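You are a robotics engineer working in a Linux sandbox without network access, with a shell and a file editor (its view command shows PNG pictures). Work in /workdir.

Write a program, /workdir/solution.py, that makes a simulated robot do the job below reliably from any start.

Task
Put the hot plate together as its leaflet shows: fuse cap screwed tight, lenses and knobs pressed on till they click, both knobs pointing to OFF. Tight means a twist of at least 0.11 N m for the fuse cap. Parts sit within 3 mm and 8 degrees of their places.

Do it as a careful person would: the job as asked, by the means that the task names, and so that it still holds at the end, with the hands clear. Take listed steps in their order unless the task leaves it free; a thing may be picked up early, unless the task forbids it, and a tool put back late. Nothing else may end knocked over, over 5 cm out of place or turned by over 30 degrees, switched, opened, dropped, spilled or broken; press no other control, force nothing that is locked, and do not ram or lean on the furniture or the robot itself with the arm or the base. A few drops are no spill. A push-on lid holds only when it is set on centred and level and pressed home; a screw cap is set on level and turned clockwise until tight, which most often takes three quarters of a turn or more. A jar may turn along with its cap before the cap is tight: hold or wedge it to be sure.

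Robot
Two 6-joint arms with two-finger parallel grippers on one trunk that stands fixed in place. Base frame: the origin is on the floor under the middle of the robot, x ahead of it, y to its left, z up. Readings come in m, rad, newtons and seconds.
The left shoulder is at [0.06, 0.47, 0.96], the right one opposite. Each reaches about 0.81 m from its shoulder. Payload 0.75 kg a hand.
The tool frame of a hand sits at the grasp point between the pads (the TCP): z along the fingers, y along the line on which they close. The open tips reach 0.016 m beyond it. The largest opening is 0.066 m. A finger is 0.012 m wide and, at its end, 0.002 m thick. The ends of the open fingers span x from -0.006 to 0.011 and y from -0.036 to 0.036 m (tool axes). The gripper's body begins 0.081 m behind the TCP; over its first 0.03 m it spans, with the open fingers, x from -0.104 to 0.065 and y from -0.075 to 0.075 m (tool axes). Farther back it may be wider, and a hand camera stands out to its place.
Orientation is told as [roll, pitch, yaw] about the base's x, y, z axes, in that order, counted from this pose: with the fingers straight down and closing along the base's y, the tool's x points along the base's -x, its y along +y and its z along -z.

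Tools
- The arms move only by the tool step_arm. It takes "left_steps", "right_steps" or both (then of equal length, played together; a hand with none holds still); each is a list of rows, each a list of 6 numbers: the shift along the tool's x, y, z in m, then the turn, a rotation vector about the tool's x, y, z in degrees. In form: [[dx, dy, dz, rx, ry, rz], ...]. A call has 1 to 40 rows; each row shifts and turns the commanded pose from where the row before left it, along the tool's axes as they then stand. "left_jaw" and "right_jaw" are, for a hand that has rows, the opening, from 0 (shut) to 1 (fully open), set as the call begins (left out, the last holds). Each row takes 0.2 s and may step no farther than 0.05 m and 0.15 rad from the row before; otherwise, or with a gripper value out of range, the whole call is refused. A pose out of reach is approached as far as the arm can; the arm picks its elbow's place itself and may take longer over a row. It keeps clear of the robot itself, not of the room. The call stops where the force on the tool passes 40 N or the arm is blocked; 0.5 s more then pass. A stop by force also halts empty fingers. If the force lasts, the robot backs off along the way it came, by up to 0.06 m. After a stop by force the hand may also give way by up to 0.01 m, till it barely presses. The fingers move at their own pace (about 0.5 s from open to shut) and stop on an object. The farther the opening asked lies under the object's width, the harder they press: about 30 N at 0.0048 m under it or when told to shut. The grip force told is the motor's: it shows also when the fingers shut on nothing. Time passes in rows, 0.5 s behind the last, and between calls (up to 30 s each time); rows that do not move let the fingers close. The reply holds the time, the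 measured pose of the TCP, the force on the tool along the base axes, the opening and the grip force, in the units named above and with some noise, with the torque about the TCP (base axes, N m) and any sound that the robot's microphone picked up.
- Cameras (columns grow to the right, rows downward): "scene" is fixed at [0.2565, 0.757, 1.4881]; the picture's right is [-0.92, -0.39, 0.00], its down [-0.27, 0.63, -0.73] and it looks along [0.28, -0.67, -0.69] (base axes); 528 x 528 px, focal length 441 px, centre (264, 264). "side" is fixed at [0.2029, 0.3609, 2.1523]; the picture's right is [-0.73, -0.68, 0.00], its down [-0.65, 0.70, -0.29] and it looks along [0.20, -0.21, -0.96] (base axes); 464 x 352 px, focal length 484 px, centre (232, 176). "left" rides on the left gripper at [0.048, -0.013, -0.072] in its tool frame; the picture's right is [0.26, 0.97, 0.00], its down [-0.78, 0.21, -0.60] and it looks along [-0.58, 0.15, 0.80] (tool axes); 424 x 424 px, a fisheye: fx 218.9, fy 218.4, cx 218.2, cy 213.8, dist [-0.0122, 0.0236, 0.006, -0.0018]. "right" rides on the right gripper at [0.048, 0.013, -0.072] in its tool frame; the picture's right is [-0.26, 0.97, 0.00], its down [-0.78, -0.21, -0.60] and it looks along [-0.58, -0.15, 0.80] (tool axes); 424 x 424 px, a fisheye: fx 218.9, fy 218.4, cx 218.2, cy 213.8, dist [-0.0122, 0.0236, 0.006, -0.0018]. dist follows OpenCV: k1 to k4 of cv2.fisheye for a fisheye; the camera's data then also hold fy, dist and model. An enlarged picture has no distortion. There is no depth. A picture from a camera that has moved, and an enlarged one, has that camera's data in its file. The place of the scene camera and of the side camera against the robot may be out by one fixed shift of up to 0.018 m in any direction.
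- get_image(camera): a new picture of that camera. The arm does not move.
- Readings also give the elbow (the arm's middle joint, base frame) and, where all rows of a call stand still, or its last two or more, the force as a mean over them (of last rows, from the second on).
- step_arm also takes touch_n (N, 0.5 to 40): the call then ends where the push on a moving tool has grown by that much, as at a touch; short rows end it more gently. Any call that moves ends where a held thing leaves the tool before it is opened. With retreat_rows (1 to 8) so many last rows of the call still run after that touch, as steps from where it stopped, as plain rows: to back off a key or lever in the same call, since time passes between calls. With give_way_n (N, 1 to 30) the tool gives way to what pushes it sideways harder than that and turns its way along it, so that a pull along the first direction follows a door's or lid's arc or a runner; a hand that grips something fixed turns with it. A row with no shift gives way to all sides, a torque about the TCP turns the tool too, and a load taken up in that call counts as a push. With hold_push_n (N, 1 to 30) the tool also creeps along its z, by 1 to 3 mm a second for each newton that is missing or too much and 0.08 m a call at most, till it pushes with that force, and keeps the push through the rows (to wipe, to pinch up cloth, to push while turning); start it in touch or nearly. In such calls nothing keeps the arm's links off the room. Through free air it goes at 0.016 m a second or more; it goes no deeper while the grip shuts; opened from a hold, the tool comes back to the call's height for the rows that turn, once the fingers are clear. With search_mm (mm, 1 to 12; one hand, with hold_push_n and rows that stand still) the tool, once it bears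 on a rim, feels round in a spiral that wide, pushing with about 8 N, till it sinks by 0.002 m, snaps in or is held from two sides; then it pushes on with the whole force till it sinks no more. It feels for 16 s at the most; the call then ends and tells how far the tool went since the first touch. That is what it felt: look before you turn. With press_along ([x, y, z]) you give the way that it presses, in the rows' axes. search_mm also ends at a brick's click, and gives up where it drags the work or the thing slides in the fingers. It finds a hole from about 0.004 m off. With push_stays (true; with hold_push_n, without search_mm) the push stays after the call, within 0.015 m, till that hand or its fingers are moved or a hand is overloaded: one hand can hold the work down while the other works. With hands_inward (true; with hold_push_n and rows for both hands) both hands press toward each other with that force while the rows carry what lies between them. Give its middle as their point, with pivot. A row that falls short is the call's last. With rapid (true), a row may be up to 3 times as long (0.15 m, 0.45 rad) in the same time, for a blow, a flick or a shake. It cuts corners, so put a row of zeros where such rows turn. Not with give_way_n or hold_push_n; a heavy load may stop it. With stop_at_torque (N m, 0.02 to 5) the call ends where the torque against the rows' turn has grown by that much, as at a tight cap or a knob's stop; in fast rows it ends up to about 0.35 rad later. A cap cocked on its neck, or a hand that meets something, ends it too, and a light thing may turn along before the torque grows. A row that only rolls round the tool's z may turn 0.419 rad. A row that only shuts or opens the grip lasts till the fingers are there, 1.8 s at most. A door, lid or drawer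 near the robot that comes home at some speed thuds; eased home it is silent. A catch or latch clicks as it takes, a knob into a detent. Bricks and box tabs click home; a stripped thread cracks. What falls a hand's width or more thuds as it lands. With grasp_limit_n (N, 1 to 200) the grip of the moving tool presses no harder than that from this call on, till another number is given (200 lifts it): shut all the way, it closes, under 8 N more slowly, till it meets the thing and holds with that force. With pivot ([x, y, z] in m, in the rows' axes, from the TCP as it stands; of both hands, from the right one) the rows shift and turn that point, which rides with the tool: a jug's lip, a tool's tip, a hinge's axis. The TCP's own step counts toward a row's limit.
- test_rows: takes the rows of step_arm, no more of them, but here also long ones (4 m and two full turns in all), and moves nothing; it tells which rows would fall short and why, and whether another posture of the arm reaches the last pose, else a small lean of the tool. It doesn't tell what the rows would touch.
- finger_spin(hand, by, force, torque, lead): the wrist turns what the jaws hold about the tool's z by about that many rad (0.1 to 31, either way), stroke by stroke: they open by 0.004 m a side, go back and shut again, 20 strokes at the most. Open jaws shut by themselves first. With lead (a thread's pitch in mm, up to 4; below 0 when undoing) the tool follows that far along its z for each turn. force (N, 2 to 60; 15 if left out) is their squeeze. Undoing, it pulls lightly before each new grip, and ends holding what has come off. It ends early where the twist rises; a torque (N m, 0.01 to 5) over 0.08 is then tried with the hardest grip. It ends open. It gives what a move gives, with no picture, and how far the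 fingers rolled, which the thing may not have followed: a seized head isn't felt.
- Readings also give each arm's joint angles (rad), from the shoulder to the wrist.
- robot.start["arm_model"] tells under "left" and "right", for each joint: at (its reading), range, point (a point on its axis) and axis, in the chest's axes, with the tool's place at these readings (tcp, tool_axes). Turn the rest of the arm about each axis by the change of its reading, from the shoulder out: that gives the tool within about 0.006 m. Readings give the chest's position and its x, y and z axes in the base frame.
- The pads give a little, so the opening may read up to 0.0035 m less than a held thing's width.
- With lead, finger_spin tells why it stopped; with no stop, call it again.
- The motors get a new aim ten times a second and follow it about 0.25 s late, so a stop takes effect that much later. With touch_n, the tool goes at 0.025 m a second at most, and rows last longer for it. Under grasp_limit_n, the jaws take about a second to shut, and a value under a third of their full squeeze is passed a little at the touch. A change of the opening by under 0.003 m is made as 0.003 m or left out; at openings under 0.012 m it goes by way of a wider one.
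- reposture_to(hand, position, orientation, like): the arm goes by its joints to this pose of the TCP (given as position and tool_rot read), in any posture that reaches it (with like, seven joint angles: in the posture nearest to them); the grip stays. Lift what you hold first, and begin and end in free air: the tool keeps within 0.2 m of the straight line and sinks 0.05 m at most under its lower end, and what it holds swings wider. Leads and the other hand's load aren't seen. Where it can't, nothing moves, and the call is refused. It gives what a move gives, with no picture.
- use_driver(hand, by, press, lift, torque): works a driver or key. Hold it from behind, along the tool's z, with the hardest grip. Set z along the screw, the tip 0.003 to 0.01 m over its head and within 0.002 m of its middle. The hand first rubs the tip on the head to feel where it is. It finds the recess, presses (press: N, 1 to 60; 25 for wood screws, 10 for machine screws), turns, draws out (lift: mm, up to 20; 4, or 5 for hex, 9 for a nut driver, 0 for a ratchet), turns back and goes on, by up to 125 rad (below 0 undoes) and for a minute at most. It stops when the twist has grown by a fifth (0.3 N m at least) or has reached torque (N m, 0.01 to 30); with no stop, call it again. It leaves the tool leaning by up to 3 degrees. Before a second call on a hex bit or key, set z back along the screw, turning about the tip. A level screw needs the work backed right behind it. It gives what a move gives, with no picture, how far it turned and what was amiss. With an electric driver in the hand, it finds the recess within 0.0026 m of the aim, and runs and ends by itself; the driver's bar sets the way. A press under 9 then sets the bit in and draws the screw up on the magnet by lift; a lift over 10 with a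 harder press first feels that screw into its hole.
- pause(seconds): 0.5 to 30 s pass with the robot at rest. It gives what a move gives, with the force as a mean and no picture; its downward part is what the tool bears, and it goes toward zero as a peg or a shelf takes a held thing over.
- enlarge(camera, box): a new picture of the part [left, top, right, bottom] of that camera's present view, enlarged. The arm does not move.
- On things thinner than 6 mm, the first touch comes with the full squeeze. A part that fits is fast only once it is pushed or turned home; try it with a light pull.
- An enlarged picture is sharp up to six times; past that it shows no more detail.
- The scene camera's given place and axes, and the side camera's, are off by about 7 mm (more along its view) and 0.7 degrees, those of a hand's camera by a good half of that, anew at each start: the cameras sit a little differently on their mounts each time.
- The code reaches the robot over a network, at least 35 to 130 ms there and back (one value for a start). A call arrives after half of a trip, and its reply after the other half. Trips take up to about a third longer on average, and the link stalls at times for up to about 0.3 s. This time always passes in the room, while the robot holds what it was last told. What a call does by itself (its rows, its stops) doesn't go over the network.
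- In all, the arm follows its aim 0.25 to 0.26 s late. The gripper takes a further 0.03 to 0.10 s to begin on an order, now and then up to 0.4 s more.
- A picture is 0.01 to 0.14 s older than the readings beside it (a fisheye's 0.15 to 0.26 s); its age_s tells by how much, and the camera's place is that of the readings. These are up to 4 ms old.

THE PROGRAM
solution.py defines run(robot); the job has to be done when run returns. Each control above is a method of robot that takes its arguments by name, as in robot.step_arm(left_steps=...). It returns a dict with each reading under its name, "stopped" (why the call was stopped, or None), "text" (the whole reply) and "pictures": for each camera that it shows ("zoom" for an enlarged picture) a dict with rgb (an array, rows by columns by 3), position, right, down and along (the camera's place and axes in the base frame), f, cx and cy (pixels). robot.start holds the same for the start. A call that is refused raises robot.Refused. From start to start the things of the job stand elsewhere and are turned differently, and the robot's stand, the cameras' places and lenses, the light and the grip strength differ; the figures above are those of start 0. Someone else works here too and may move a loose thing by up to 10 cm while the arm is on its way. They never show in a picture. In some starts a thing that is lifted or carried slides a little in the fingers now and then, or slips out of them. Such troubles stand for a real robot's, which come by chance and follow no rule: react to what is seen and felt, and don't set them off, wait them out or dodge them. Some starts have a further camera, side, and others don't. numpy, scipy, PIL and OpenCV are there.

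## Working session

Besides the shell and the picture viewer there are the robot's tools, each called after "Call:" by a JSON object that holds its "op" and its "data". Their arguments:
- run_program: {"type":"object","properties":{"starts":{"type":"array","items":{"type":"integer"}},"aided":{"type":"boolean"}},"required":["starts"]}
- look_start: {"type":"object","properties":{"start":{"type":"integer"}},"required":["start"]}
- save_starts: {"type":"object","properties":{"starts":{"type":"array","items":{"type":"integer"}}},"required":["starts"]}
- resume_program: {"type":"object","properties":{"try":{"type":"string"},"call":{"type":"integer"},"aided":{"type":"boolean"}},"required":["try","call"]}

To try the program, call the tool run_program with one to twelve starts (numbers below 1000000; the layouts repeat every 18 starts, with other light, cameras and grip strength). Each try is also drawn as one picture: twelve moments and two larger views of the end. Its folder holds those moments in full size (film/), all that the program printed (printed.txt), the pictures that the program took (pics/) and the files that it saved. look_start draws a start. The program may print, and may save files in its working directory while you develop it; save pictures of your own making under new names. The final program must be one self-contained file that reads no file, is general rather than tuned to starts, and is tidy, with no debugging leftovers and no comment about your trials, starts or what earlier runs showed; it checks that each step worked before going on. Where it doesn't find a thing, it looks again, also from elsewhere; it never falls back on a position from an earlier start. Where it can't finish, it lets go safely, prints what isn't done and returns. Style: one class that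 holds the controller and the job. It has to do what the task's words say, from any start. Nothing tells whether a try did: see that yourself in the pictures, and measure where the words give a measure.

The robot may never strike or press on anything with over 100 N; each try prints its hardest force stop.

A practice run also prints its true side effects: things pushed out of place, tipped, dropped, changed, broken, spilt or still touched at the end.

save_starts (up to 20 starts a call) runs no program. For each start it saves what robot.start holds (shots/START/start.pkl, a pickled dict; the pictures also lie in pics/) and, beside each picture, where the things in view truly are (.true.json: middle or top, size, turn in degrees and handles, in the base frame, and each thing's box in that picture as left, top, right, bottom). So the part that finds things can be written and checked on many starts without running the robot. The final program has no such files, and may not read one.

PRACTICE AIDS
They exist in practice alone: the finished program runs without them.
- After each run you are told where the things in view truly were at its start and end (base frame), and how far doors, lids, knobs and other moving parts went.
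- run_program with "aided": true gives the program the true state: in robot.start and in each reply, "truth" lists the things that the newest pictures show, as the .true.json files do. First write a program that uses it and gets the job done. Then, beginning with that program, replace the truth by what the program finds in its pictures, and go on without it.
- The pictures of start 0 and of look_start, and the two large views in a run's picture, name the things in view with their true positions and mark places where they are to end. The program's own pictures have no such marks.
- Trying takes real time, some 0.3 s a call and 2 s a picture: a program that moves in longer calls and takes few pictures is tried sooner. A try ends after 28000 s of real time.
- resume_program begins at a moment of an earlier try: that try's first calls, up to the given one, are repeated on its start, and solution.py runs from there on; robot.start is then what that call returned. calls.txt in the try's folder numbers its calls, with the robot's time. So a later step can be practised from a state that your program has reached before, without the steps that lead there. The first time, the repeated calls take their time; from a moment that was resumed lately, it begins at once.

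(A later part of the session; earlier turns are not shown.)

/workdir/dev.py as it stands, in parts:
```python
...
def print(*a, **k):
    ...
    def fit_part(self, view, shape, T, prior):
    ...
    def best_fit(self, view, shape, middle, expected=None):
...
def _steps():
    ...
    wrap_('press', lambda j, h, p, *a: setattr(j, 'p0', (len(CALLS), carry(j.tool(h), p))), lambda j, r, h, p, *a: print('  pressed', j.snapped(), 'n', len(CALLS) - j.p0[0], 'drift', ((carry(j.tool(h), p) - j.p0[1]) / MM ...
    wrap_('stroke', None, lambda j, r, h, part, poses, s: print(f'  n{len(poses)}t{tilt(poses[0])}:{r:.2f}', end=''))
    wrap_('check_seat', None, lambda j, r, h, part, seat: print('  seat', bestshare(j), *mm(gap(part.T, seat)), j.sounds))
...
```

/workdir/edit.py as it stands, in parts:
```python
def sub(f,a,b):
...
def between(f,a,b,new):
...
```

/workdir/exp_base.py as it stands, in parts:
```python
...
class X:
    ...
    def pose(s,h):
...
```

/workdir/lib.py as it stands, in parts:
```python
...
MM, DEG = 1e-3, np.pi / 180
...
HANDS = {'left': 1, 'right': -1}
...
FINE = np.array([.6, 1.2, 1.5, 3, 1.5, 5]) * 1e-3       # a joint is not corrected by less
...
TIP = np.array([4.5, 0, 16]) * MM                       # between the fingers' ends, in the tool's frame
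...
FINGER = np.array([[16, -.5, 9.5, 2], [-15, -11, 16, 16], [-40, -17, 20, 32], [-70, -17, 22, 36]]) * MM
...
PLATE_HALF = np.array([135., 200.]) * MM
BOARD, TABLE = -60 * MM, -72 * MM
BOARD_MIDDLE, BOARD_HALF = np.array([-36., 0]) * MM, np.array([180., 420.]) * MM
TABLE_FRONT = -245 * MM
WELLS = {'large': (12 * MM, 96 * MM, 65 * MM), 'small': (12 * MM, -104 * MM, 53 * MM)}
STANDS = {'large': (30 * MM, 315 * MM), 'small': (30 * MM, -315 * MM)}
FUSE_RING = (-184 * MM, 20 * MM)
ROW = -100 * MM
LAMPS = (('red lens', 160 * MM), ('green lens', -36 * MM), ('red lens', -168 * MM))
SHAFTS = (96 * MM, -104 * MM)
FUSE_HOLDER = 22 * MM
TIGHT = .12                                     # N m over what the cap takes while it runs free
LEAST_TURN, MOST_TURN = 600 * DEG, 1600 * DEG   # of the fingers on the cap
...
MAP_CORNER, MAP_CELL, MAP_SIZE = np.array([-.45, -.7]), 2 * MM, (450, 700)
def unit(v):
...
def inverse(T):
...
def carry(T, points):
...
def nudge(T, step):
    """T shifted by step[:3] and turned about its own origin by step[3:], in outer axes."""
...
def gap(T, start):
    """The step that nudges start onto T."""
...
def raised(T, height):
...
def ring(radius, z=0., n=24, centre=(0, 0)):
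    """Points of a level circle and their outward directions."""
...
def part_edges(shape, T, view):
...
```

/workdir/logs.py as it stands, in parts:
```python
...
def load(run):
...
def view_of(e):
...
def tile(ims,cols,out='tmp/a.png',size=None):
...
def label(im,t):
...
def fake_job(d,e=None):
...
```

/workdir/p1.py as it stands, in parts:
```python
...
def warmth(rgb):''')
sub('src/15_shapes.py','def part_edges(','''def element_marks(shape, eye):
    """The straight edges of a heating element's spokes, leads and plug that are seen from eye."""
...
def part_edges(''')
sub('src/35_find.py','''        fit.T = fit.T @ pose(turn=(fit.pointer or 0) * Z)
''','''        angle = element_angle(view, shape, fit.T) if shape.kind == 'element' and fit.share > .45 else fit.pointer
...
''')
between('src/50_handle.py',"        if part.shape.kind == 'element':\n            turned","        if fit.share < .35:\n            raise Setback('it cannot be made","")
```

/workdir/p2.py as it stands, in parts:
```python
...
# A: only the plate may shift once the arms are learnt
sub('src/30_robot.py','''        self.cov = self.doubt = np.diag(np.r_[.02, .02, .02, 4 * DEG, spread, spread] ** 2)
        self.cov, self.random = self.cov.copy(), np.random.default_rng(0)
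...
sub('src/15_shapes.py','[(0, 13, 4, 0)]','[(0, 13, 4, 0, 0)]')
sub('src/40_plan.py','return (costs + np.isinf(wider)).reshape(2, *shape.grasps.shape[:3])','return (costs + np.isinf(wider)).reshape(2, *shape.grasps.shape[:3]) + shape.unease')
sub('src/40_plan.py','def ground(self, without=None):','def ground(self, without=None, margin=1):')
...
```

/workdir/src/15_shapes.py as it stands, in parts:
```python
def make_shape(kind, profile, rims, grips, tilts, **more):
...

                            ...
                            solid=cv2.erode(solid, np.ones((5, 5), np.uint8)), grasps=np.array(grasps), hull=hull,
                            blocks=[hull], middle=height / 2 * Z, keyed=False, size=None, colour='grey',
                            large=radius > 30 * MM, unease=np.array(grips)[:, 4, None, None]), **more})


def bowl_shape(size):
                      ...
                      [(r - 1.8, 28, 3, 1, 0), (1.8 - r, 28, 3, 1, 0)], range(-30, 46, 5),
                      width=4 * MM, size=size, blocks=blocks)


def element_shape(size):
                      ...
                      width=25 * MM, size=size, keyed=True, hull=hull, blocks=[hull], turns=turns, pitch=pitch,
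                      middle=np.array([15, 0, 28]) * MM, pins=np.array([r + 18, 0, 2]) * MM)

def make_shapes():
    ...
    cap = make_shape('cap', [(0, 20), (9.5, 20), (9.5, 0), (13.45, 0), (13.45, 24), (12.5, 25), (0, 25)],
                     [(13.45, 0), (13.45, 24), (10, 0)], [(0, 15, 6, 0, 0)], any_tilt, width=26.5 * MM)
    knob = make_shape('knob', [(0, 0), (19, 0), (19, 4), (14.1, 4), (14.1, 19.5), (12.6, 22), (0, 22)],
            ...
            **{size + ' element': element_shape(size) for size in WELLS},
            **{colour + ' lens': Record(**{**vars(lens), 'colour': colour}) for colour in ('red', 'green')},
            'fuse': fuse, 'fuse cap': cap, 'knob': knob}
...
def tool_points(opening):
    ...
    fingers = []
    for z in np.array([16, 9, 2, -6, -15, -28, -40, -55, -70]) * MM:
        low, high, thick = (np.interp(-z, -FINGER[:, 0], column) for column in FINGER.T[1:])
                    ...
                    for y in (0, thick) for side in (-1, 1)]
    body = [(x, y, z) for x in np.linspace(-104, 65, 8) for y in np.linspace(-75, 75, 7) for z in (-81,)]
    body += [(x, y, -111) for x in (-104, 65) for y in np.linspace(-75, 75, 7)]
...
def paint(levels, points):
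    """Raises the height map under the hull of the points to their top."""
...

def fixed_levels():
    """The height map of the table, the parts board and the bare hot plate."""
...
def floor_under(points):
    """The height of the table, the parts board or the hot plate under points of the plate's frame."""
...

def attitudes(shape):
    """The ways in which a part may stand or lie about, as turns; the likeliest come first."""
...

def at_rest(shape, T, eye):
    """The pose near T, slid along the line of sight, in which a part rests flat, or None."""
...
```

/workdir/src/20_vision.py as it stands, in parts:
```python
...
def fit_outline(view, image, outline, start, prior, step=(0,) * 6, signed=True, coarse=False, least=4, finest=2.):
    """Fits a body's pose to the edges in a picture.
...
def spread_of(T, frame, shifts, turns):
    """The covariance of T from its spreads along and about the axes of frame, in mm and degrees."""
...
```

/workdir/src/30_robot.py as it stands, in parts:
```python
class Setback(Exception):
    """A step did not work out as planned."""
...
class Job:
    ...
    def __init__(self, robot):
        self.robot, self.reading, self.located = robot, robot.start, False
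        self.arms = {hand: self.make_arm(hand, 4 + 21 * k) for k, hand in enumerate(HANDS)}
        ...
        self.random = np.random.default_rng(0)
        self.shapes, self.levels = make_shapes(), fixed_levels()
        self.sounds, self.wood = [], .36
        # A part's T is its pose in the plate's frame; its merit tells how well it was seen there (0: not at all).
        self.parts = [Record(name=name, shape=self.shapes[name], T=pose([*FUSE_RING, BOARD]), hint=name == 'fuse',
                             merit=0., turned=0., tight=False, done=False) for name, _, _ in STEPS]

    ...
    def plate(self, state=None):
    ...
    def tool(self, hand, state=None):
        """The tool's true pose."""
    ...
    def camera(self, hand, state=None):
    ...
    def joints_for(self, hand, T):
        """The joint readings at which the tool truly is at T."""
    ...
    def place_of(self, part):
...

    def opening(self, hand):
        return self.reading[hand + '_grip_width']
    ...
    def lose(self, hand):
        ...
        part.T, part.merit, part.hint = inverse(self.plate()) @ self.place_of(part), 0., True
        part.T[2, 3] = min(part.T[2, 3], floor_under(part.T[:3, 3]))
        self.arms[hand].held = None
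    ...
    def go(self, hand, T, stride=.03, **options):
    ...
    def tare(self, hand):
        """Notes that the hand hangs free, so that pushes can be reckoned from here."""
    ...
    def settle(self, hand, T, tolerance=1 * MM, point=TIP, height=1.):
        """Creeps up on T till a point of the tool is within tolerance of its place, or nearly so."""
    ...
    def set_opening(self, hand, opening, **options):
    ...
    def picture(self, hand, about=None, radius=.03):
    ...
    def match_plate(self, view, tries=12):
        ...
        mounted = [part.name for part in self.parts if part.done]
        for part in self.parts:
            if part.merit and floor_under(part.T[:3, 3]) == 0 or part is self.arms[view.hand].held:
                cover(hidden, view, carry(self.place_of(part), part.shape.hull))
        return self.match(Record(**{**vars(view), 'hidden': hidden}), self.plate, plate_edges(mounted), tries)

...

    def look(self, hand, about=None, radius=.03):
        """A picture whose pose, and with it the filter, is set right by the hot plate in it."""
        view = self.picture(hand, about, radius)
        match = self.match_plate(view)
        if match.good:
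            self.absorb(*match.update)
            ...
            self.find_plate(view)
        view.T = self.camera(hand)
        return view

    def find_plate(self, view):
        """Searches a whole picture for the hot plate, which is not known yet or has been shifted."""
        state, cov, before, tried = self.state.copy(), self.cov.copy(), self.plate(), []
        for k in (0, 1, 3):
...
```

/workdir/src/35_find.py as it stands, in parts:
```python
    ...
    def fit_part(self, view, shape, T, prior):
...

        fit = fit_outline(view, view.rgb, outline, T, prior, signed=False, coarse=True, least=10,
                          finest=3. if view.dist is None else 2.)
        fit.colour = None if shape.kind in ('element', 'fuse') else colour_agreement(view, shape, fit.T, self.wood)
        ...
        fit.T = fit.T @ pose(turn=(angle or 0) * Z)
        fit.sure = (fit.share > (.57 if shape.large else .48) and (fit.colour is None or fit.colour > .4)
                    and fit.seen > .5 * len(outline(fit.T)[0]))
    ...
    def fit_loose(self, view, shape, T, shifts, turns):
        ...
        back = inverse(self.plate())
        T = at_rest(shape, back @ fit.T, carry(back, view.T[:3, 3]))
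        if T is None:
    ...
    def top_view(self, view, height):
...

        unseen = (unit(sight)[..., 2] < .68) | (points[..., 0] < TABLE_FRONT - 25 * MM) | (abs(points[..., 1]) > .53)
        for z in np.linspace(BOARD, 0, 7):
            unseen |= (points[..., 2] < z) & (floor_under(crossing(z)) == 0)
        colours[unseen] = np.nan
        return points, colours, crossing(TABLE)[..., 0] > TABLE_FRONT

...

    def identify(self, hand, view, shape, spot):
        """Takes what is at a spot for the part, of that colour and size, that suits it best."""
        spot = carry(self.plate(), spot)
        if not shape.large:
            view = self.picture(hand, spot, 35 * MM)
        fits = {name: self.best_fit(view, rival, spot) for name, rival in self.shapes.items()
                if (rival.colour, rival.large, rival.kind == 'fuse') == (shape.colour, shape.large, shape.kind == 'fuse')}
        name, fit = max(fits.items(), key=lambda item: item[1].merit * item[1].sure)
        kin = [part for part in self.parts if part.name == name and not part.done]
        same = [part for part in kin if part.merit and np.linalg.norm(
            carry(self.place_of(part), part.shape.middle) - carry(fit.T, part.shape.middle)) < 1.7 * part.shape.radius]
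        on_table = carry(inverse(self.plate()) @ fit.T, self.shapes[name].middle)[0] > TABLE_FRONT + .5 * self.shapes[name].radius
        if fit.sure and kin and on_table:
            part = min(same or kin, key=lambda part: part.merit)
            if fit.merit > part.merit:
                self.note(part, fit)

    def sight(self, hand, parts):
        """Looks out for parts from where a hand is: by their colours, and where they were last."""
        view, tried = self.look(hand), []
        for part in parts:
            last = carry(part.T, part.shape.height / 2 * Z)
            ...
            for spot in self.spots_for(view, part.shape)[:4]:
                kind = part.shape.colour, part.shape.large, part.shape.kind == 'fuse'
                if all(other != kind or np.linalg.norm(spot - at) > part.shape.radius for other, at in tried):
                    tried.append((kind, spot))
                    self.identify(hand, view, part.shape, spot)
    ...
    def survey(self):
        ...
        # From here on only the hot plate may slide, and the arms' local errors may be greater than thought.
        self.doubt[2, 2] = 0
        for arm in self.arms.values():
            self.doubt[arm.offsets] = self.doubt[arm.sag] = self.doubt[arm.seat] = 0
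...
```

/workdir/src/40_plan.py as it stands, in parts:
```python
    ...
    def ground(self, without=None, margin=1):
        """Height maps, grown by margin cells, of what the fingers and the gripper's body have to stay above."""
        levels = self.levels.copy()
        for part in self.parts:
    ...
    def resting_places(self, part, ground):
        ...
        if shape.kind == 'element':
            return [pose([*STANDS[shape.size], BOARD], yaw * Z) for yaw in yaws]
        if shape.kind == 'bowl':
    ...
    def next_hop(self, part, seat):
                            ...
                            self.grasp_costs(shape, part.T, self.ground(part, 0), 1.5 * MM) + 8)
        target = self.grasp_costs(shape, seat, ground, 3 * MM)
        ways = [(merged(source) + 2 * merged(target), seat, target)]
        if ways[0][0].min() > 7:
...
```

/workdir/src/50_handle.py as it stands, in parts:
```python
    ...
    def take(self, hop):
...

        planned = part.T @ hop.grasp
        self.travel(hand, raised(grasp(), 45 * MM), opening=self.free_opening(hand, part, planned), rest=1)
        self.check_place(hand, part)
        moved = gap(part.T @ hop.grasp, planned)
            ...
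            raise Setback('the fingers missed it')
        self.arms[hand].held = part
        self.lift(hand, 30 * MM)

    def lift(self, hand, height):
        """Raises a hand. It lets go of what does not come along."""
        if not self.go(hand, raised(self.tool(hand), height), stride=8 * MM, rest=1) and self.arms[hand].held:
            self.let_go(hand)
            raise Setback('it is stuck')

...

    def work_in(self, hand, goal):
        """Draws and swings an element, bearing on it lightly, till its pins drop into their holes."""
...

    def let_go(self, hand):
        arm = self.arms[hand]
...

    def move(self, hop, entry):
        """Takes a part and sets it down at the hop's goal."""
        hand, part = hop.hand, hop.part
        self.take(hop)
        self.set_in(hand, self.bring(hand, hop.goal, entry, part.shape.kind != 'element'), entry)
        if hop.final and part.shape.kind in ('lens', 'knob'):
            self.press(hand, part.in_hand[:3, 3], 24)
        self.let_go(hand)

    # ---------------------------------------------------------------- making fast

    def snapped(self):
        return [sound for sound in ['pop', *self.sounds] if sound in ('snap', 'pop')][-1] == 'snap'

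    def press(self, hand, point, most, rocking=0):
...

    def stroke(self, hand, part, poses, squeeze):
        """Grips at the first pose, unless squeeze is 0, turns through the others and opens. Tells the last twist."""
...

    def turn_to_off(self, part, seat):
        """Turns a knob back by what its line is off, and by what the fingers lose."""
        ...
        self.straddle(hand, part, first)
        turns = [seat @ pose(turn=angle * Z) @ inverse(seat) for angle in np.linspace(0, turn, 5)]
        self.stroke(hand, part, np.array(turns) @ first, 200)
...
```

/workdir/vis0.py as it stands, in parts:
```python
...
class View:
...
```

```bash
cd /workdir; grep -c stop_at_torque tmp/src_ctx5/*.py | grep -v :0; cat > t25.py <<'E'
from logs import *
d=load(sys.argv[1]); name=sys.argv[2]
for k in map(int,sys.argv[3:]):
    e=d['log'][k]; j=fake_job(d,e); v=view_of(e); sh=j.shapes[name]; T=e['fits'][-1]['start']
    of=j.fit_part; res=[]
    def fp(view,shape,T0,prior):
        f=of(view,shape,T0,prior); P=inverse(j.plate())@f.T
        res.append(f); print(f'  t0 {np.arccos(np.clip(T0[2,2],-1,1))/DEG:.0f} -> {np.arccos(np.clip(P[2,2],-1,1))/DEG:.0f}',(carry(P,sh.middle)*1e3).round(),f's{f.share:.2f} a{f.agree}/{f.seen} c{f.colour or 0:.2f} m{f.merit:.2f}',f.sure); return f
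    j.fit_part=fp; print(k); f=j.best_fit(v,sh,carry(T,sh.height/2*Z),T)
E
python3 t25.py 024_start53 "fuse cap" 74 | head -20;  python3 - <<'E'
from logs import *
for run in ('024_start56','024_start54','024_start50'):
    d=load(run); C=d['calls']; out=[]
    for k in range(1,len(C)-1):
        for h in HANDS:
            r0,r1,r2=(C[i]['reply'] for i in (k-1,k,k+1))
            if r0[h+'_finger_force']<10<r1[h+'_finger_force'] and r2[h+'_finger_force']>10 and r1[h+'_grip_width']>.002 and (C[k]['tag']!='fuse cap'): out.append(f"{C[k]['tag'][:9]}:{(r2[h+'_position'][2]-r1[h+'_position'][2])*1e3:.0f}/{r2[h+'_contact_force'][2]:.0f}")
    print(run,*out)
E
```

```text
74
  t0 0 -> 0 [-209. -144.  -48.] s0.39 a43/110 c0.78 m1.34 False
  t0 0 -> 0 [-209. -144.  -48.] s0.37 a41/110 c0.78 m1.31 False
  t0 0 -> 0 [-209. -144.  -48.] s0.37 a41/110 c0.78 m1.31 False
  t0 0 -> 0 [-209. -144.  -48.] s0.38 a42/110 c0.78 m1.33 False
  t0 180 -> 180 [-209. -144.  -48.] s0.27 a41/150 c0.78 m1.21 False
  t0 180 -> 180 [-209. -144.  -48.] s0.27 a40/150 c0.77 m1.20 False
  t0 30 -> 28 [-207. -142.  -45.] s0.65 a62/95 c0.90 m1.80 True
  t0 30 -> 2 [-209. -144.  -47.] s0.38 a42/110 c0.76 m1.31 False
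  t0 0 -> 0 [-209. -144.  -48.] s0.41 a45/110 c0.78 m1.37 False
  t0 30 -> 1 [-209. -144.  -47.] s0.36 a40/110 c0.77 m1.30 False
  t0 0 -> 0 [-209. -144.  -47.] s0.38 a41/109 c0.77 m1.31 False
  t0 30 -> 28 [-206. -144.  -45.] s0.71 a68/96 c0.89 m1.87 True
  t0 90 -> 86 [-205. -145.  -48.] s0.11 a10/92 c0.71 m0.86 False
  t0 90 -> 90 [-206. -145.  -46.] s0.04 a4/90 c0.73 m0.79 False
  t0 90 -> 92 [-206. -140.  -49.] s0.14 a12/88 c0.82 m1.00 False
  t0 90 -> 90 [-207. -141.  -47.] s0.08 a7/88 c0.81 m0.92 False
  t0 90 -> 77 [-207. -142.  -44.] s0.21 a32/152 c0.79 m1.13 False
  t0 90 -> 90 [-208. -142.  -47.] s0.08 a12/152 c0.74 m0.87 False
  t0 90 -> 90 [-210. -144.  -47.] s0.08 a12/152 c0.67 m0.80 False
024_start56 large bow:24/-8 small bow:27/-9 large ele:13/-10 large ele:2/-17
024_start54 large bow:28/-9 small bow:26/-7 large ele:18/-10 small ele:23/-9 fuse:29/-8 red lens:26/-7 green len:22/-7 red lens:25/-6 knob:28/-7 knob:27/-7
024_start50 large bow:27/-9 small bow:27/-8 large ele:21/-10 small ele:19/-9 small ele:19/-8 fuse:29/-7 red lens:21/-7
```

```bash
cd /workdir; cat > t26.py <<'E'
from logs import *
ims=[]
for run,k in (('024_start53',74),('024_start53',76),('024_start50',81),('024_start50',87),('024_start50',85),('024_start50',104)):
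    d=load(run); e=d['log'][k]; j=fake_job(d,e); v=view_of(e); sh=j.shapes['fuse cap']; T=e['fits'][0]['start'] if k!=76 else e['fits'][0]['T']
    f=j.fit_part(v,sh,T,spread_of(T,pose(T[:3,3]),2,1)); im=255*(v.raw['rgb']/255.)**.6; s=540/im.shape[0]
    im=cv2.resize(im,(540,540),interpolation=cv2.INTER_CUBIC).clip(0,255).astype(np.uint8).copy()
    for u in project(v,part_edges(sh,f.T,v)[0]): cv2.circle(im,tuple(np.round((u+.5)*s).astype(int)),1,(0,255,0),-1)
    ims.append(label(im,f'{run} {k} {f.share:.2f}'))
tile(ims,3)
E
python3 t26.py
```

```text
(no output)
```

View /workdir/tmp/a.png

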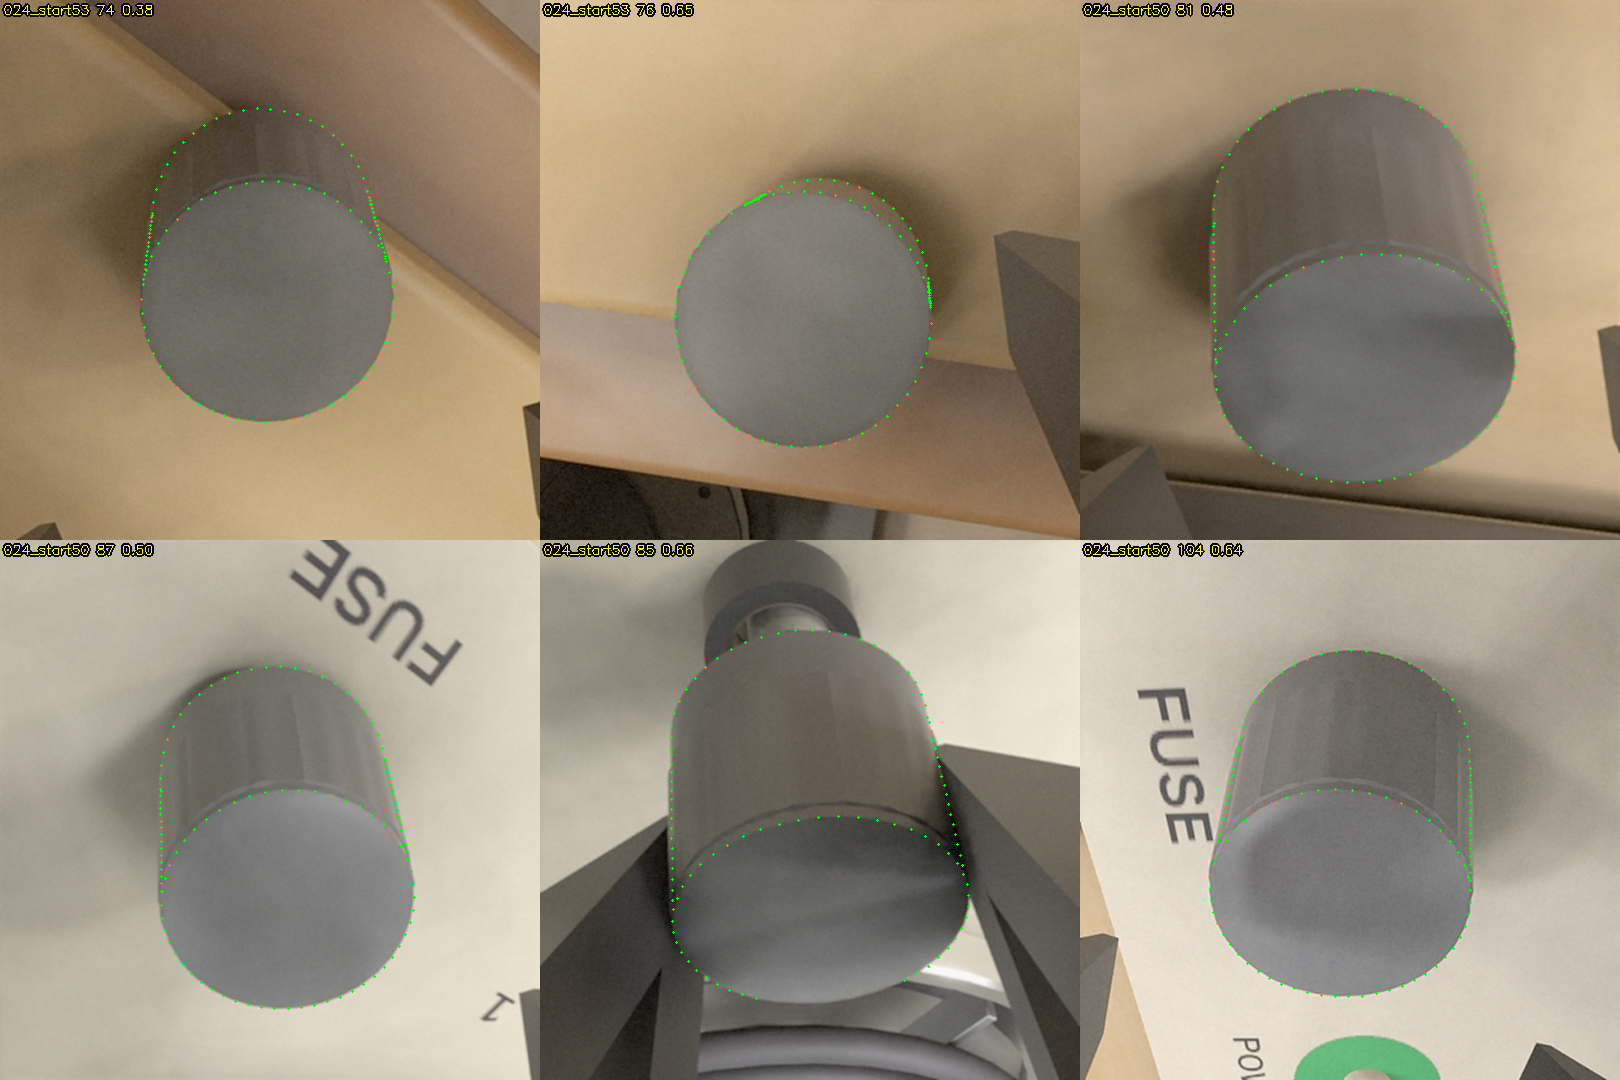

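```bash
cd /workdir; cat > t27.py <<'E'
from logs import *
import lib, collections
of=lib.fit_outline; MODE=[1,10]
def fo(view,image,outline,*a,**k):
    if not k.get('signed',True):
        g,l=MODE; key=('g',g)
        if key not in view.tints: view.tints[key]=(255*(view.rgb/255)**g).astype(np.float32)
        image=view.tints[key]
        noise=np.median(np.linalg.norm(np.diff(image,axis=0),axis=-1)[view.hidden[1:]==0]); view.noise=noise
        k['least']=l if l>0 else np.clip(-l*noise,3,10)
    return of(view,image,outline,*a,**k)
lib.fit_outline=fo
modes=[(1,10),(.6,10),(.6,6),(1,5),(.6,-3),(1,-3)]
R=collections.defaultdict(list); rng=np.random.default_rng(0)
for run in sys.argv[1:]:
    d=load(run); j0=fake_job(d); ns=[]
    for k,e in enumerate(d['log']):
        fs=e.get('fits',[])
        if not fs or not e['tag'] or 'dist' in e['raw'] or len(fs)>2: continue
        f=fs[0]; v=view_of(e); sh=j0.shapes[f['name']]; j=j0; j.state=e['state']; T=f['T']; row=[]
        off=nudge(T,np.r_[unit(rng.normal(size=3)*[1,1,0])*(2.5*sh.radius),0,0,0])
        for m in modes:
            MODE[:]=m; a=j.fit_part(v,sh,T,spread_of(T,pose(T[:3,3]),1.5,2)); b=j.fit_part(v,sh,off,spread_of(off,pose(off[:3,3]),3,6)); 
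            row.append((a.share,b.share if np.linalg.norm(gap(b.T,T)[:3])>.004 else 0,np.linalg.norm(gap(a.T,T)[:3])*1e3))
        ns.append(v.noise); R[sh.kind].append(row)
    print(run,'noise',np.percentile(ns,[5,50,95]).round(1))
for kind,rows in R.items():
    rows=np.array(rows); print(kind,len(rows))
    for i,m in enumerate(modes): print('  ',m,'true',np.percentile(rows[:,i,0],[0,10,50]).round(2),'false',np.percentile(rows[:,i,1],[50,90,100]).round(2),'moved',np.percentile(rows[:,i,2],[50,90]).round(2))
E
time python3 t27.py 024_start54 023_start37 023_start40 023_start53 024_start50
```

```text
024_start54 noise [0.9 1.8 2.1]
023_start37 noise [0.8 1.  2.1]
023_start40 noise [0.7 1.8 2. ]
023_start53 noise [1.4 1.4 1.5]
024_start50 noise [1.1 1.1 1.7]
fuse 23
   (1, 10) true [0.47 0.52 0.74] false [0.07 0.28 0.36] moved [0.43 1.01]
   (0.6, 10) true [0.47 0.53 0.63] false [0.15 0.42 0.6 ] moved [0.36 1.27]
   (0.6, 6) true [0.5  0.67 0.75] false [0.12 0.32 0.64] moved [0.37 1.29]
   (1, 5) true [0.5  0.7  0.78] false [0.16 0.36 0.59] moved [0.41 1.03]
   (0.6, -3) true [0.5  0.7  0.81] false [0.22 0.57 0.65] moved [0.45 1.33]
   (1, -3) true [0.53 0.71 0.79] false [0.27 0.63 0.69] moved [0.43 1.03]
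cap 38
   (1, 10) true [0.23 0.45 0.62] false [0.1  0.31 0.67] moved [0.05 0.5 ]
   (0.6, 10) true [0.23 0.44 0.61] false [0.07 0.32 0.69] moved [0.06 0.44]
   (0.6, 6) true [0.23 0.59 0.7 ] false [0.1  0.34 0.68] moved [0.07 0.68]
   (1, 5) true [0.27 0.61 0.73] false [0.15 0.45 0.69] moved [0.09 0.49]
   (0.6, -3) true [0.23 0.6  0.73] false [0.17 0.41 0.7 ] moved [0.11 0.61]
   (1, -3) true [0.24 0.61 0.73] false [0.12 0.4  0.69] moved [0.09 0.65]
lens 86
   (1, 10) true [0.06 0.7  0.87] false [0.07 0.26 0.53] moved [0.04 0.42]
   (0.6, 10) true [0.07 0.72 0.85] false [0.06 0.26 0.5 ] moved [0.1  0.54]
   (0.6, 6) true [0.09 0.79 0.92] false [0.1  0.28 0.47] moved [0.11 0.53]
   (1, 5) true [0.11 0.83 0.94] false [0.13 0.3  0.6 ] moved [0.05 0.42]
   (0.6, -3) true [0.16 0.82 0.94] false [0.15 0.3  0.47] moved [0.11 0.54]
   (1, -3) true [0.16 0.83 0.95] false [0.14 0.31 0.47] moved [0.05 0.44]
knob 36
   (1, 10) true [0.06 0.53 0.61] false [0.03 0.16 0.3 ] moved [0.03 0.22]
   (0.6, 10) true [0.06 0.61 0.64] false [0.04 0.18 0.3 ] moved [0.12 0.21]
   (0.6, 6) true [0.1  0.66 0.72] false [0.04 0.17 0.33] moved [0.12 0.24]
   (1, 5) true [0.17 0.64 0.72] false [0.08 0.23 0.34] moved [0.05 0.2 ]
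   (0.6, -3) true [0.12 0.7  0.75] false [0.07 0.22 0.3 ] moved [0.12 0.3 ]
   (1, -3) true [0.13 0.67 0.72] false [0.09 0.23 0.48] moved [0.06 0.18]
real	1m45.604s
user	1m41.746s
sys	0m5.070s
```

```bash
cd /workdir; cat > p3.py <<'E'
from edit import *
# ---- bench frame
between('src/15_shapes.py','def fixed_levels','def attitudes','''def fixed_levels(bench):
    """The height map of the table, the parts board and the bare hot plate; bench is the furniture's pose."""
    levels = np.full(MAP_SIZE, -.15, np.float32)
    corners = np.array([(-1, -1), (-1, 1), (1, 1), (1, -1)])
    furniture = [np.c_[corners * [.34, .65] + [TABLE_FRONT + .34, 0], [TABLE] * 4],
                 np.c_[BOARD_MIDDLE + corners * BOARD_HALF, [BOARD] * 4], ring(11 * MM, BOARD + 14 * MM, centre=FUSE_RING)[0]]
    furniture += [ring(WELLS[size][2] - 7 * MM, BOARD + 21 * MM, centre=at)[0] for size, at in STANDS.items()]
    for outline in furniture:
        paint(levels, carry(bench, outline))
    paint(levels, np.c_[corners * PLATE_HALF, [0] * 4])
    pegs = [(4, 10, y) for _, y in LAMPS] + [(3, 12, y) for y in SHAFTS] + [(9, 8, FUSE_HOLDER)]
    for radius, top, y in pegs:
        paint(levels, ring(radius * MM, top * MM, centre=(ROW, y))[0])
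    return levels


''')
sub('src/15_shapes.py','def at_rest(shape, T, eye):','def at_rest(shape, T, eye, floor_under):')
sub('src/35_find.py','carry(back, view.T[:3, 3]))','carry(back, view.T[:3, 3]), self.floor_under)')
for f in ('src/30_robot.py','src/35_find.py'):
    s=open(f).read().replace(' floor_under(',' self.floor_under(').replace('(floor_under(','(self.floor_under('); open(f,'w').write(s)
sub('src/30_robot.py','self.shapes, self.levels = make_shapes(), fixed_levels()\n','self.shapes, self.bench = make_shapes(), np.eye(4)  # the furniture\'s pose in the plate\'s frame\n')
sub('src/30_robot.py','self.robot, self.reading, self.located = robot, robot.start, False','self.robot, self.reading, self.located, self.surveyed = robot, robot.start, False, False')
sub('src/30_robot.py','''    def opening(self, hand):''','''    def floor_under(self, points):
        """The height of the table, the parts board or the hot plate under points of the plate's frame."""
        on_board = np.all(abs(carry(inverse(self.bench), points)[..., :2] - BOARD_MIDDLE) < BOARD_HALF, -1)
        return np.where(np.all(abs(points[..., :2]) < PLATE_HALF, -1), 0, np.where(on_board, BOARD, TABLE))

    def inset(self, points):
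        """How far points of the plate's frame lie behind the table's front edge."""
        return carry(inverse(self.bench), points)[..., 0] - TABLE_FRONT

    def opening(self, hand):''')
sub('src/30_robot.py','''        view = self.picture(hand, about, radius)
        match = self.match_plate(view)
''','''        view, before = self.picture(hand), self.plate()
        match = self.match_plate(view)
''')
sub('src/30_robot.py','def look(self, hand, about=None, radius=.03):','def look(self, hand):')
sub('src/30_robot.py','''        view.T = self.camera(hand)
        return view

    def find_plate''','''        if self.surveyed:  # where the hot plate has slid, the rest has stayed behind
            before[2, 3] = self.state[2]
            back = inverse(self.plate()) @ before
            for part in self.parts:
                part.T = back @ part.T if self.floor_under(part.T[:3, 3]) < 0 else part.T
            self.bench = back @ self.bench
        view.T = self.camera(hand)
        return view

    def find_plate''')
sub('src/30_robot.py','state, cov, before, tried = self.state.copy(), self.cov.copy(), self.plate(), []','state, cov, tried = self.state.copy(), self.cov.copy(), []')
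sub('src/30_robot.py','''        for part in self.parts:
            if self.located and self.floor_under(part.T[:3, 3]) < 0:
                part.T = inverse(self.plate()) @ before @ part.T
''','')
sub('src/35_find.py','        self.doubt[2, 2] = 0\n','        self.surveyed, self.doubt[2, 2] = True, 0\n')
sub('src/35_find.py','(points[..., 0] < TABLE_FRONT - 25 * MM)','(self.inset(points) < -25 * MM)')
sub('src/35_find.py','crossing(TABLE)[..., 0] > TABLE_FRONT','self.inset(crossing(TABLE)) > 0')
sub('src/40_plan.py','levels = self.levels.copy()','levels = fixed_levels(self.bench)')
sub('src/40_plan.py','return [pose([*STANDS[shape.size], BOARD], yaw * Z) for yaw in yaws]','return [self.bench @ pose([*STANDS[shape.size], BOARD], yaw * Z) for yaw in yaws]')
# ---- identify
between('src/35_find.py','    def identify','    def sight','''    def identify(self, hand, view, shape, spot):
        """Takes what is at a spot for the loose part, of that colour and size, that suits it best."""
        spot, fits = carry(self.plate(), spot), []
        if not shape.large:
            view = self.picture(hand, spot, 35 * MM)
        rivals = {part.name: part.shape for part in self.parts if not part.done and part.shape.look == shape.look}
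        for name, rival in rivals.items():
            fit = self.best_fit(view, rival, spot)
            middle = carry(inverse(self.plate()) @ fit.T, rival.middle)
            kin = [part for part in self.parts if part.name == name and not part.done]
            same = [part for part in kin
                    if part.merit and np.linalg.norm(carry(part.T, rival.middle) - middle) < 1.7 * rival.radius]
            part = min(same or kin, key=lambda part: part.merit)
            if fit.sure and self.inset(middle) > .5 * rival.radius:
                fits.append((fit.merit - .2 * (self.surveyed and part.merit > 0 and not same), part, fit))
        if fits:
            _, part, fit = max(fits, key=lambda entry: entry[0])
            if fit.merit > part.merit:
                self.note(part, fit)

''')
sub('src/35_find.py','''                kind = part.shape.colour, part.shape.large, part.shape.kind == 'fuse'
                if all(other != kind or np.linalg.norm(spot - at) > part.shape.radius for other, at in tried):
                    tried.append((kind, spot))''','''                if all(look != part.shape.look or np.linalg.norm(spot - at) > part.shape.radius for look, at in tried):
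                    tried.append((part.shape.look, spot))''')
sub('src/15_shapes.py',"size=None, colour='grey',\n","size=None, colour='grey', look=kind,\n")
sub('src/15_shapes.py',"width=4 * MM, size=size, blocks=blocks)","width=4 * MM, size=size, blocks=blocks, look='disc')")
sub('src/15_shapes.py',"middle=np.array([15, 0, 28]) * MM, pins=","look='disc', middle=np.array([15, 0, 28]) * MM, pins=")
sub('src/15_shapes.py',"any_tilt, width=26.5 * MM)","any_tilt, width=26.5 * MM, look='knob')")
sub('src/15_shapes.py',"'colour': colour})","'colour': colour, 'look': colour})")
# ---- faint edges in enlarged pictures
sub('src/35_find.py','''        fit = fit_outline(view, view.rgb, outline, T, prior, signed=False, coarse=True, least=10,
                          finest=3. if view.dist is None else 2.)''','''        least, finest = (5, 3.) if view.dist is None else (10, 2.)
        fit = fit_outline(view, view.rgb, outline, T, prior, signed=False, coarse=True, least=least, finest=finest)''')
sub('src/35_find.py','(.57 if shape.large else .48)','(.57 if shape.large else .53)')
# ---- fingers: finer and with room to spare higher up
between('src/15_shapes.py','    for z in np.array([16, 9, 2','    body = [(x, y, z)','''    for z in np.r_[16:-45:-4, -55, -70] * MM:
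        low, high, thick = (np.interp(-z, -FINGER[:, 0], column) for column in FINGER.T[1:])
        room = np.clip(-.15 * z, 0, 3 * MM)
        low, high, thick = low - room, high + room, thick + room
        fingers += [(x, side * (opening / 2 + y), z) for side in (-1, 1)
                    for x, y in ((low, 0), (high, 0), (low, thick), (high, thick), ((low + high) / 2, thick))]
''')
# ---- try other grasps after a setback
sub('src/30_robot.py','merit=0., turned=0.,','merit=0., tried=[], turned=0.,')
sub('src/40_plan.py','''        target = self.grasp_costs(shape, seat, ground, 3 * MM)
''','''        for hand, T in part.tried:
            likeness = np.sum((part.T @ shape.grasps)[..., :3, :3] * T[:3, :3], (-1, -2)) - 2
            source[list(HANDS).index(hand)] += np.maximum(likeness, 0)
        target = self.grasp_costs(shape, seat, ground, 3 * MM)
''')
sub('src/50_handle.py','''        planned = part.T @ hop.grasp
''','''        planned = part.T @ hop.grasp
        part.tried.append((hand, planned))
''')
# ---- elements: never lift them off their sockets, centre them
sub('src/50_handle.py','''        self.arms[hand].held = part
        self.lift(hand, 30 * MM)
''','''        self.arms[hand].held = part
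''')
sub('src/50_handle.py','''        if not self.go(hand, raised(self.tool(hand), height), stride=8 * MM, rest=1) and self.arms[hand].held:
            self.let_go(hand)
''','''        start = self.tool(hand)
        self.go(hand, raised(start, height), stride=8 * MM, rest=1)
        if self.arms[hand].held and (self.tool(hand) - start)[2, 3] < .2 * height:
            self.let_go(hand)
''')
between('src/50_handle.py','    def work_in','    def let_go','''    def pins_off(self, part, seat):
        """How far an element's pins are from their place."""
        return carry(inverse(self.plate() @ seat) @ self.place_of(part), part.shape.pins) - part.shape.pins

    def work_in(self, hand, goal):
        """Draws and swings an element, bearing on it lightly, till its pins drop into their holes; then centres it."""
        part, start, trim = self.arms[hand].held, self.tool(hand), np.zeros(6)
        for _ in range(9):
            self.check_grip(hand, (1, .5, 1), (2, 5, 2))
            seat, miss = self.plate() @ goal, self.pins_off(part, goal)
            _, aside, height = carry(inverse(seat), self.place_of(part)[:3, 3])
            if miss[2] > 6 * MM:
                trim -= np.r_[seat[:3, :2] @ [miss[0], .5 * aside], (miss[1] - .5 * aside) / part.shape.pins[0] * Z]
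                trim = np.clip(trim, *np.outer([-1, 1], [7 * MM] * 3 + [6 * DEG] * 3))
                for swing in (2, -2, 0):
                    hub = nudge(start @ pose(TIP), trim + np.r_[0, 0, 0, swing * DEG * Z])
                    self.push(hand, 5, TIP, self.joints_for(hand, hub @ pose(-TIP)))
            elif abs(aside) > 1.3 * MM or height > 3 * MM:
                self.push(hand, 0, TIP)
                swing = np.r_[-aside * seat[:3, 1] + (3 * MM - height) * Z, aside / part.shape.pins[0] * Z]
                hub = nudge(self.tool(hand) @ pose(TIP), swing)
                for _ in range(2):
                    self.go(hand, hub @ pose(-TIP), least=FINE)
                self.lower(hand, raised(hub, -3 * MM), pose(TIP), 0.)
            else:
                return

''')
between('src/50_handle.py','    def move(self',None,'''    def move(self, hop, entry):
        """Takes a part and sets it down at the hop's goal."""
        hand, part = hop.hand, hop.part
        self.take(hop)
        if hop.final and part.shape.kind == 'element' and np.all(abs(self.pins_off(part, hop.goal)) < 7 * MM):
            self.work_in(hand, hop.goal)
        else:
            self.lift(hand, 30 * MM)
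            self.set_in(hand, self.bring(hand, hop.goal, entry, part.shape.kind != 'element'), entry)
        if hop.final and part.shape.kind in ('lens', 'knob'):
            self.press(hand, part.in_hand[:3, 3], 24)
        self.let_go(hand)
        part.tried = []
'''+(lambda s:s[s.index('\n    # ---------------------------------------------------------------- making fast'):])(open('src/50_handle.py').read()))
# ---- cap: feel after every 30 degrees, stop where it holds
between('src/50_handle.py','    def stroke(self','    def turn_to_off','''    def stroke(self, hand, part, poses, squeeze, limit=np.inf):
        """Grips at the first pose, unless squeeze is 0, turns through the others and opens.

        Tells the twist after every third pose. It ends where that passes limit, before the pads roll off.
        """
        self.look(hand)
        self.settle(hand, self.plate() @ poses[0], 1.2 * MM)
        self.tare(hand)
        if squeeze:
            self.set_opening(hand, 0, grasp_limit_n=squeeze)
        twists, gripped = [], not squeeze or abs(self.opening(hand) - part.shape.width) < 3 * MM
        for first in range(1, len(poses), 3):
            gripped = gripped and self.sweep(hand, raised(poses[first:first + 3], -.5 * MM), rest=2)
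            twists.append((Z - self.tool(hand)[:3, 2]) / 2 @ self.reading[hand + '_torque'])
            astray = carry(self.tool(hand), TIP) - carry(self.plate() @ poses[first:first + 3][-1], TIP)
            if not gripped or twists[-1] > limit or np.linalg.norm(astray) > 5 * MM:
                break
        if not gripped:
            self.lift(hand, 25 * MM)
        self.set_opening(hand, part.shape.width + 14 * MM, grasp_limit_n=200)
        if not gripped:
            raise Setback('the fingers slid off it')
        return twists

    def screw_tight(self, part, seat):
        """Turns the cap clockwise till it holds against the fingers in several strokes running.

        A first stroke with open fingers tells what the arm's own friction reads as.
        """
        part.T = raised(seat, -2 * MM)
        hand, poses = self.best_stroke(part)
        self.straddle(hand, part, poses[0])
        twists = self.stroke(hand, part, poses, 0)
        free, held, squeeze = list(twists), 0, 22.
        while not part.tight and part.turned < MOST_TURN:
            self.sweep(hand, poses[:3 * len(twists)][::-1])
            limit = np.median(free) + TIGHT
            twists = self.stroke(hand, part, poses, squeeze, limit)
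            part.turned += 30 * DEG * len(twists)
            free += [twist for twist in twists if twist < limit]
            held = (held if len(twists) < 3 else 0) + 1 if twists[-1] > limit else 0
            excess = twists[-1] - limit + TIGHT
            part.tight = held >= (2 if excess > 1.6 * TIGHT else 3) and part.turned > LEAST_TURN
            if held or part.turned > 1.7 * LEAST_TURN:
                squeeze = min(squeeze * np.clip(2 * TIGHT / max(excess, .01), 1, 1.3), 60)
        self.lift(hand, 35 * MM)
        part.T = raised(seat, -3 * MM)
        return hand

''')
sub('src/50_handle.py','for angle in np.linspace(0, turn, 5)]','for angle in np.linspace(0, turn, 4)]')
sub('dev.py',"lambda j, r, h, part, poses, s: print(f'  n{len(poses)}t{tilt(poses[0])}:{r:.2f}', end='')","lambda j, r, h, part, poses, s, *a: print(f' |{s:.0f}N', *[f'{t * 100:.0f}' for t in r], end='')")
sub('b.py',"*re.findall(r':(-?\\d\\.\\d+)',b)","*re.findall(r'\\|\\d+N[-\\d ]+',b)")
E
python3 p3.py && ./build.sh full.py && python3 t22.py && grep -n "floor_under" src/*.py | cut -c1-140
```

```text
right 7.3 True [-100. -168.    0.] [ 0. -0.  1.] 60 30 [ 0.86  0.04 -0.5 ] [-0.43 -0.25 -0.87] 4.4
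right 15.8 False [-184. -233.  -52.] [ 0.5 -0.9  0. ] 60 30 [ 0.66 -0.56 -0.5 ] [ 0.25 -0.43 -0.87] 4.5
right 6.5 True [-100. -168.    0.] [0. 0. 1.] 50 40 [-0.38  0.66 -0.64] [-0.41  0.49 -0.77] 0.1
src/15_shapes.py:192:def at_rest(shape, T, eye, floor_under):
src/15_shapes.py:203:                  if level == floor_under(middle + sight * (level + foot - middle[2]))]
src/30_robot.py:81:    def floor_under(self, points):
src/30_robot.py:151:        part.T[2, 3] = min(part.T[2, 3], self.floor_under(part.T[:3, 3]))
src/30_robot.py:310:            if part.merit and self.floor_under(part.T[:3, 3]) == 0 or part is self.arms[view.hand].held:
src/30_robot.py:337:                part.T = back @ part.T if self.floor_under(part.T[:3, 3]) < 0 else part.T
src/35_find.py:28:        T = at_rest(shape, back @ fit.T, carry(back, view.T[:3, 3]), self.floor_under)
src/35_find.py:64:        points[..., 2] = self.floor_under(points) + height
src/35_find.py:73:            unseen |= (points[..., 2] < z) & (self.floor_under(crossing(z)) == 0)
src/35_find.py:80:        floor, light = np.where(np.isfinite(colours[..., 0]), self.floor_under(points), np.nan), colours.mean(-1)
```

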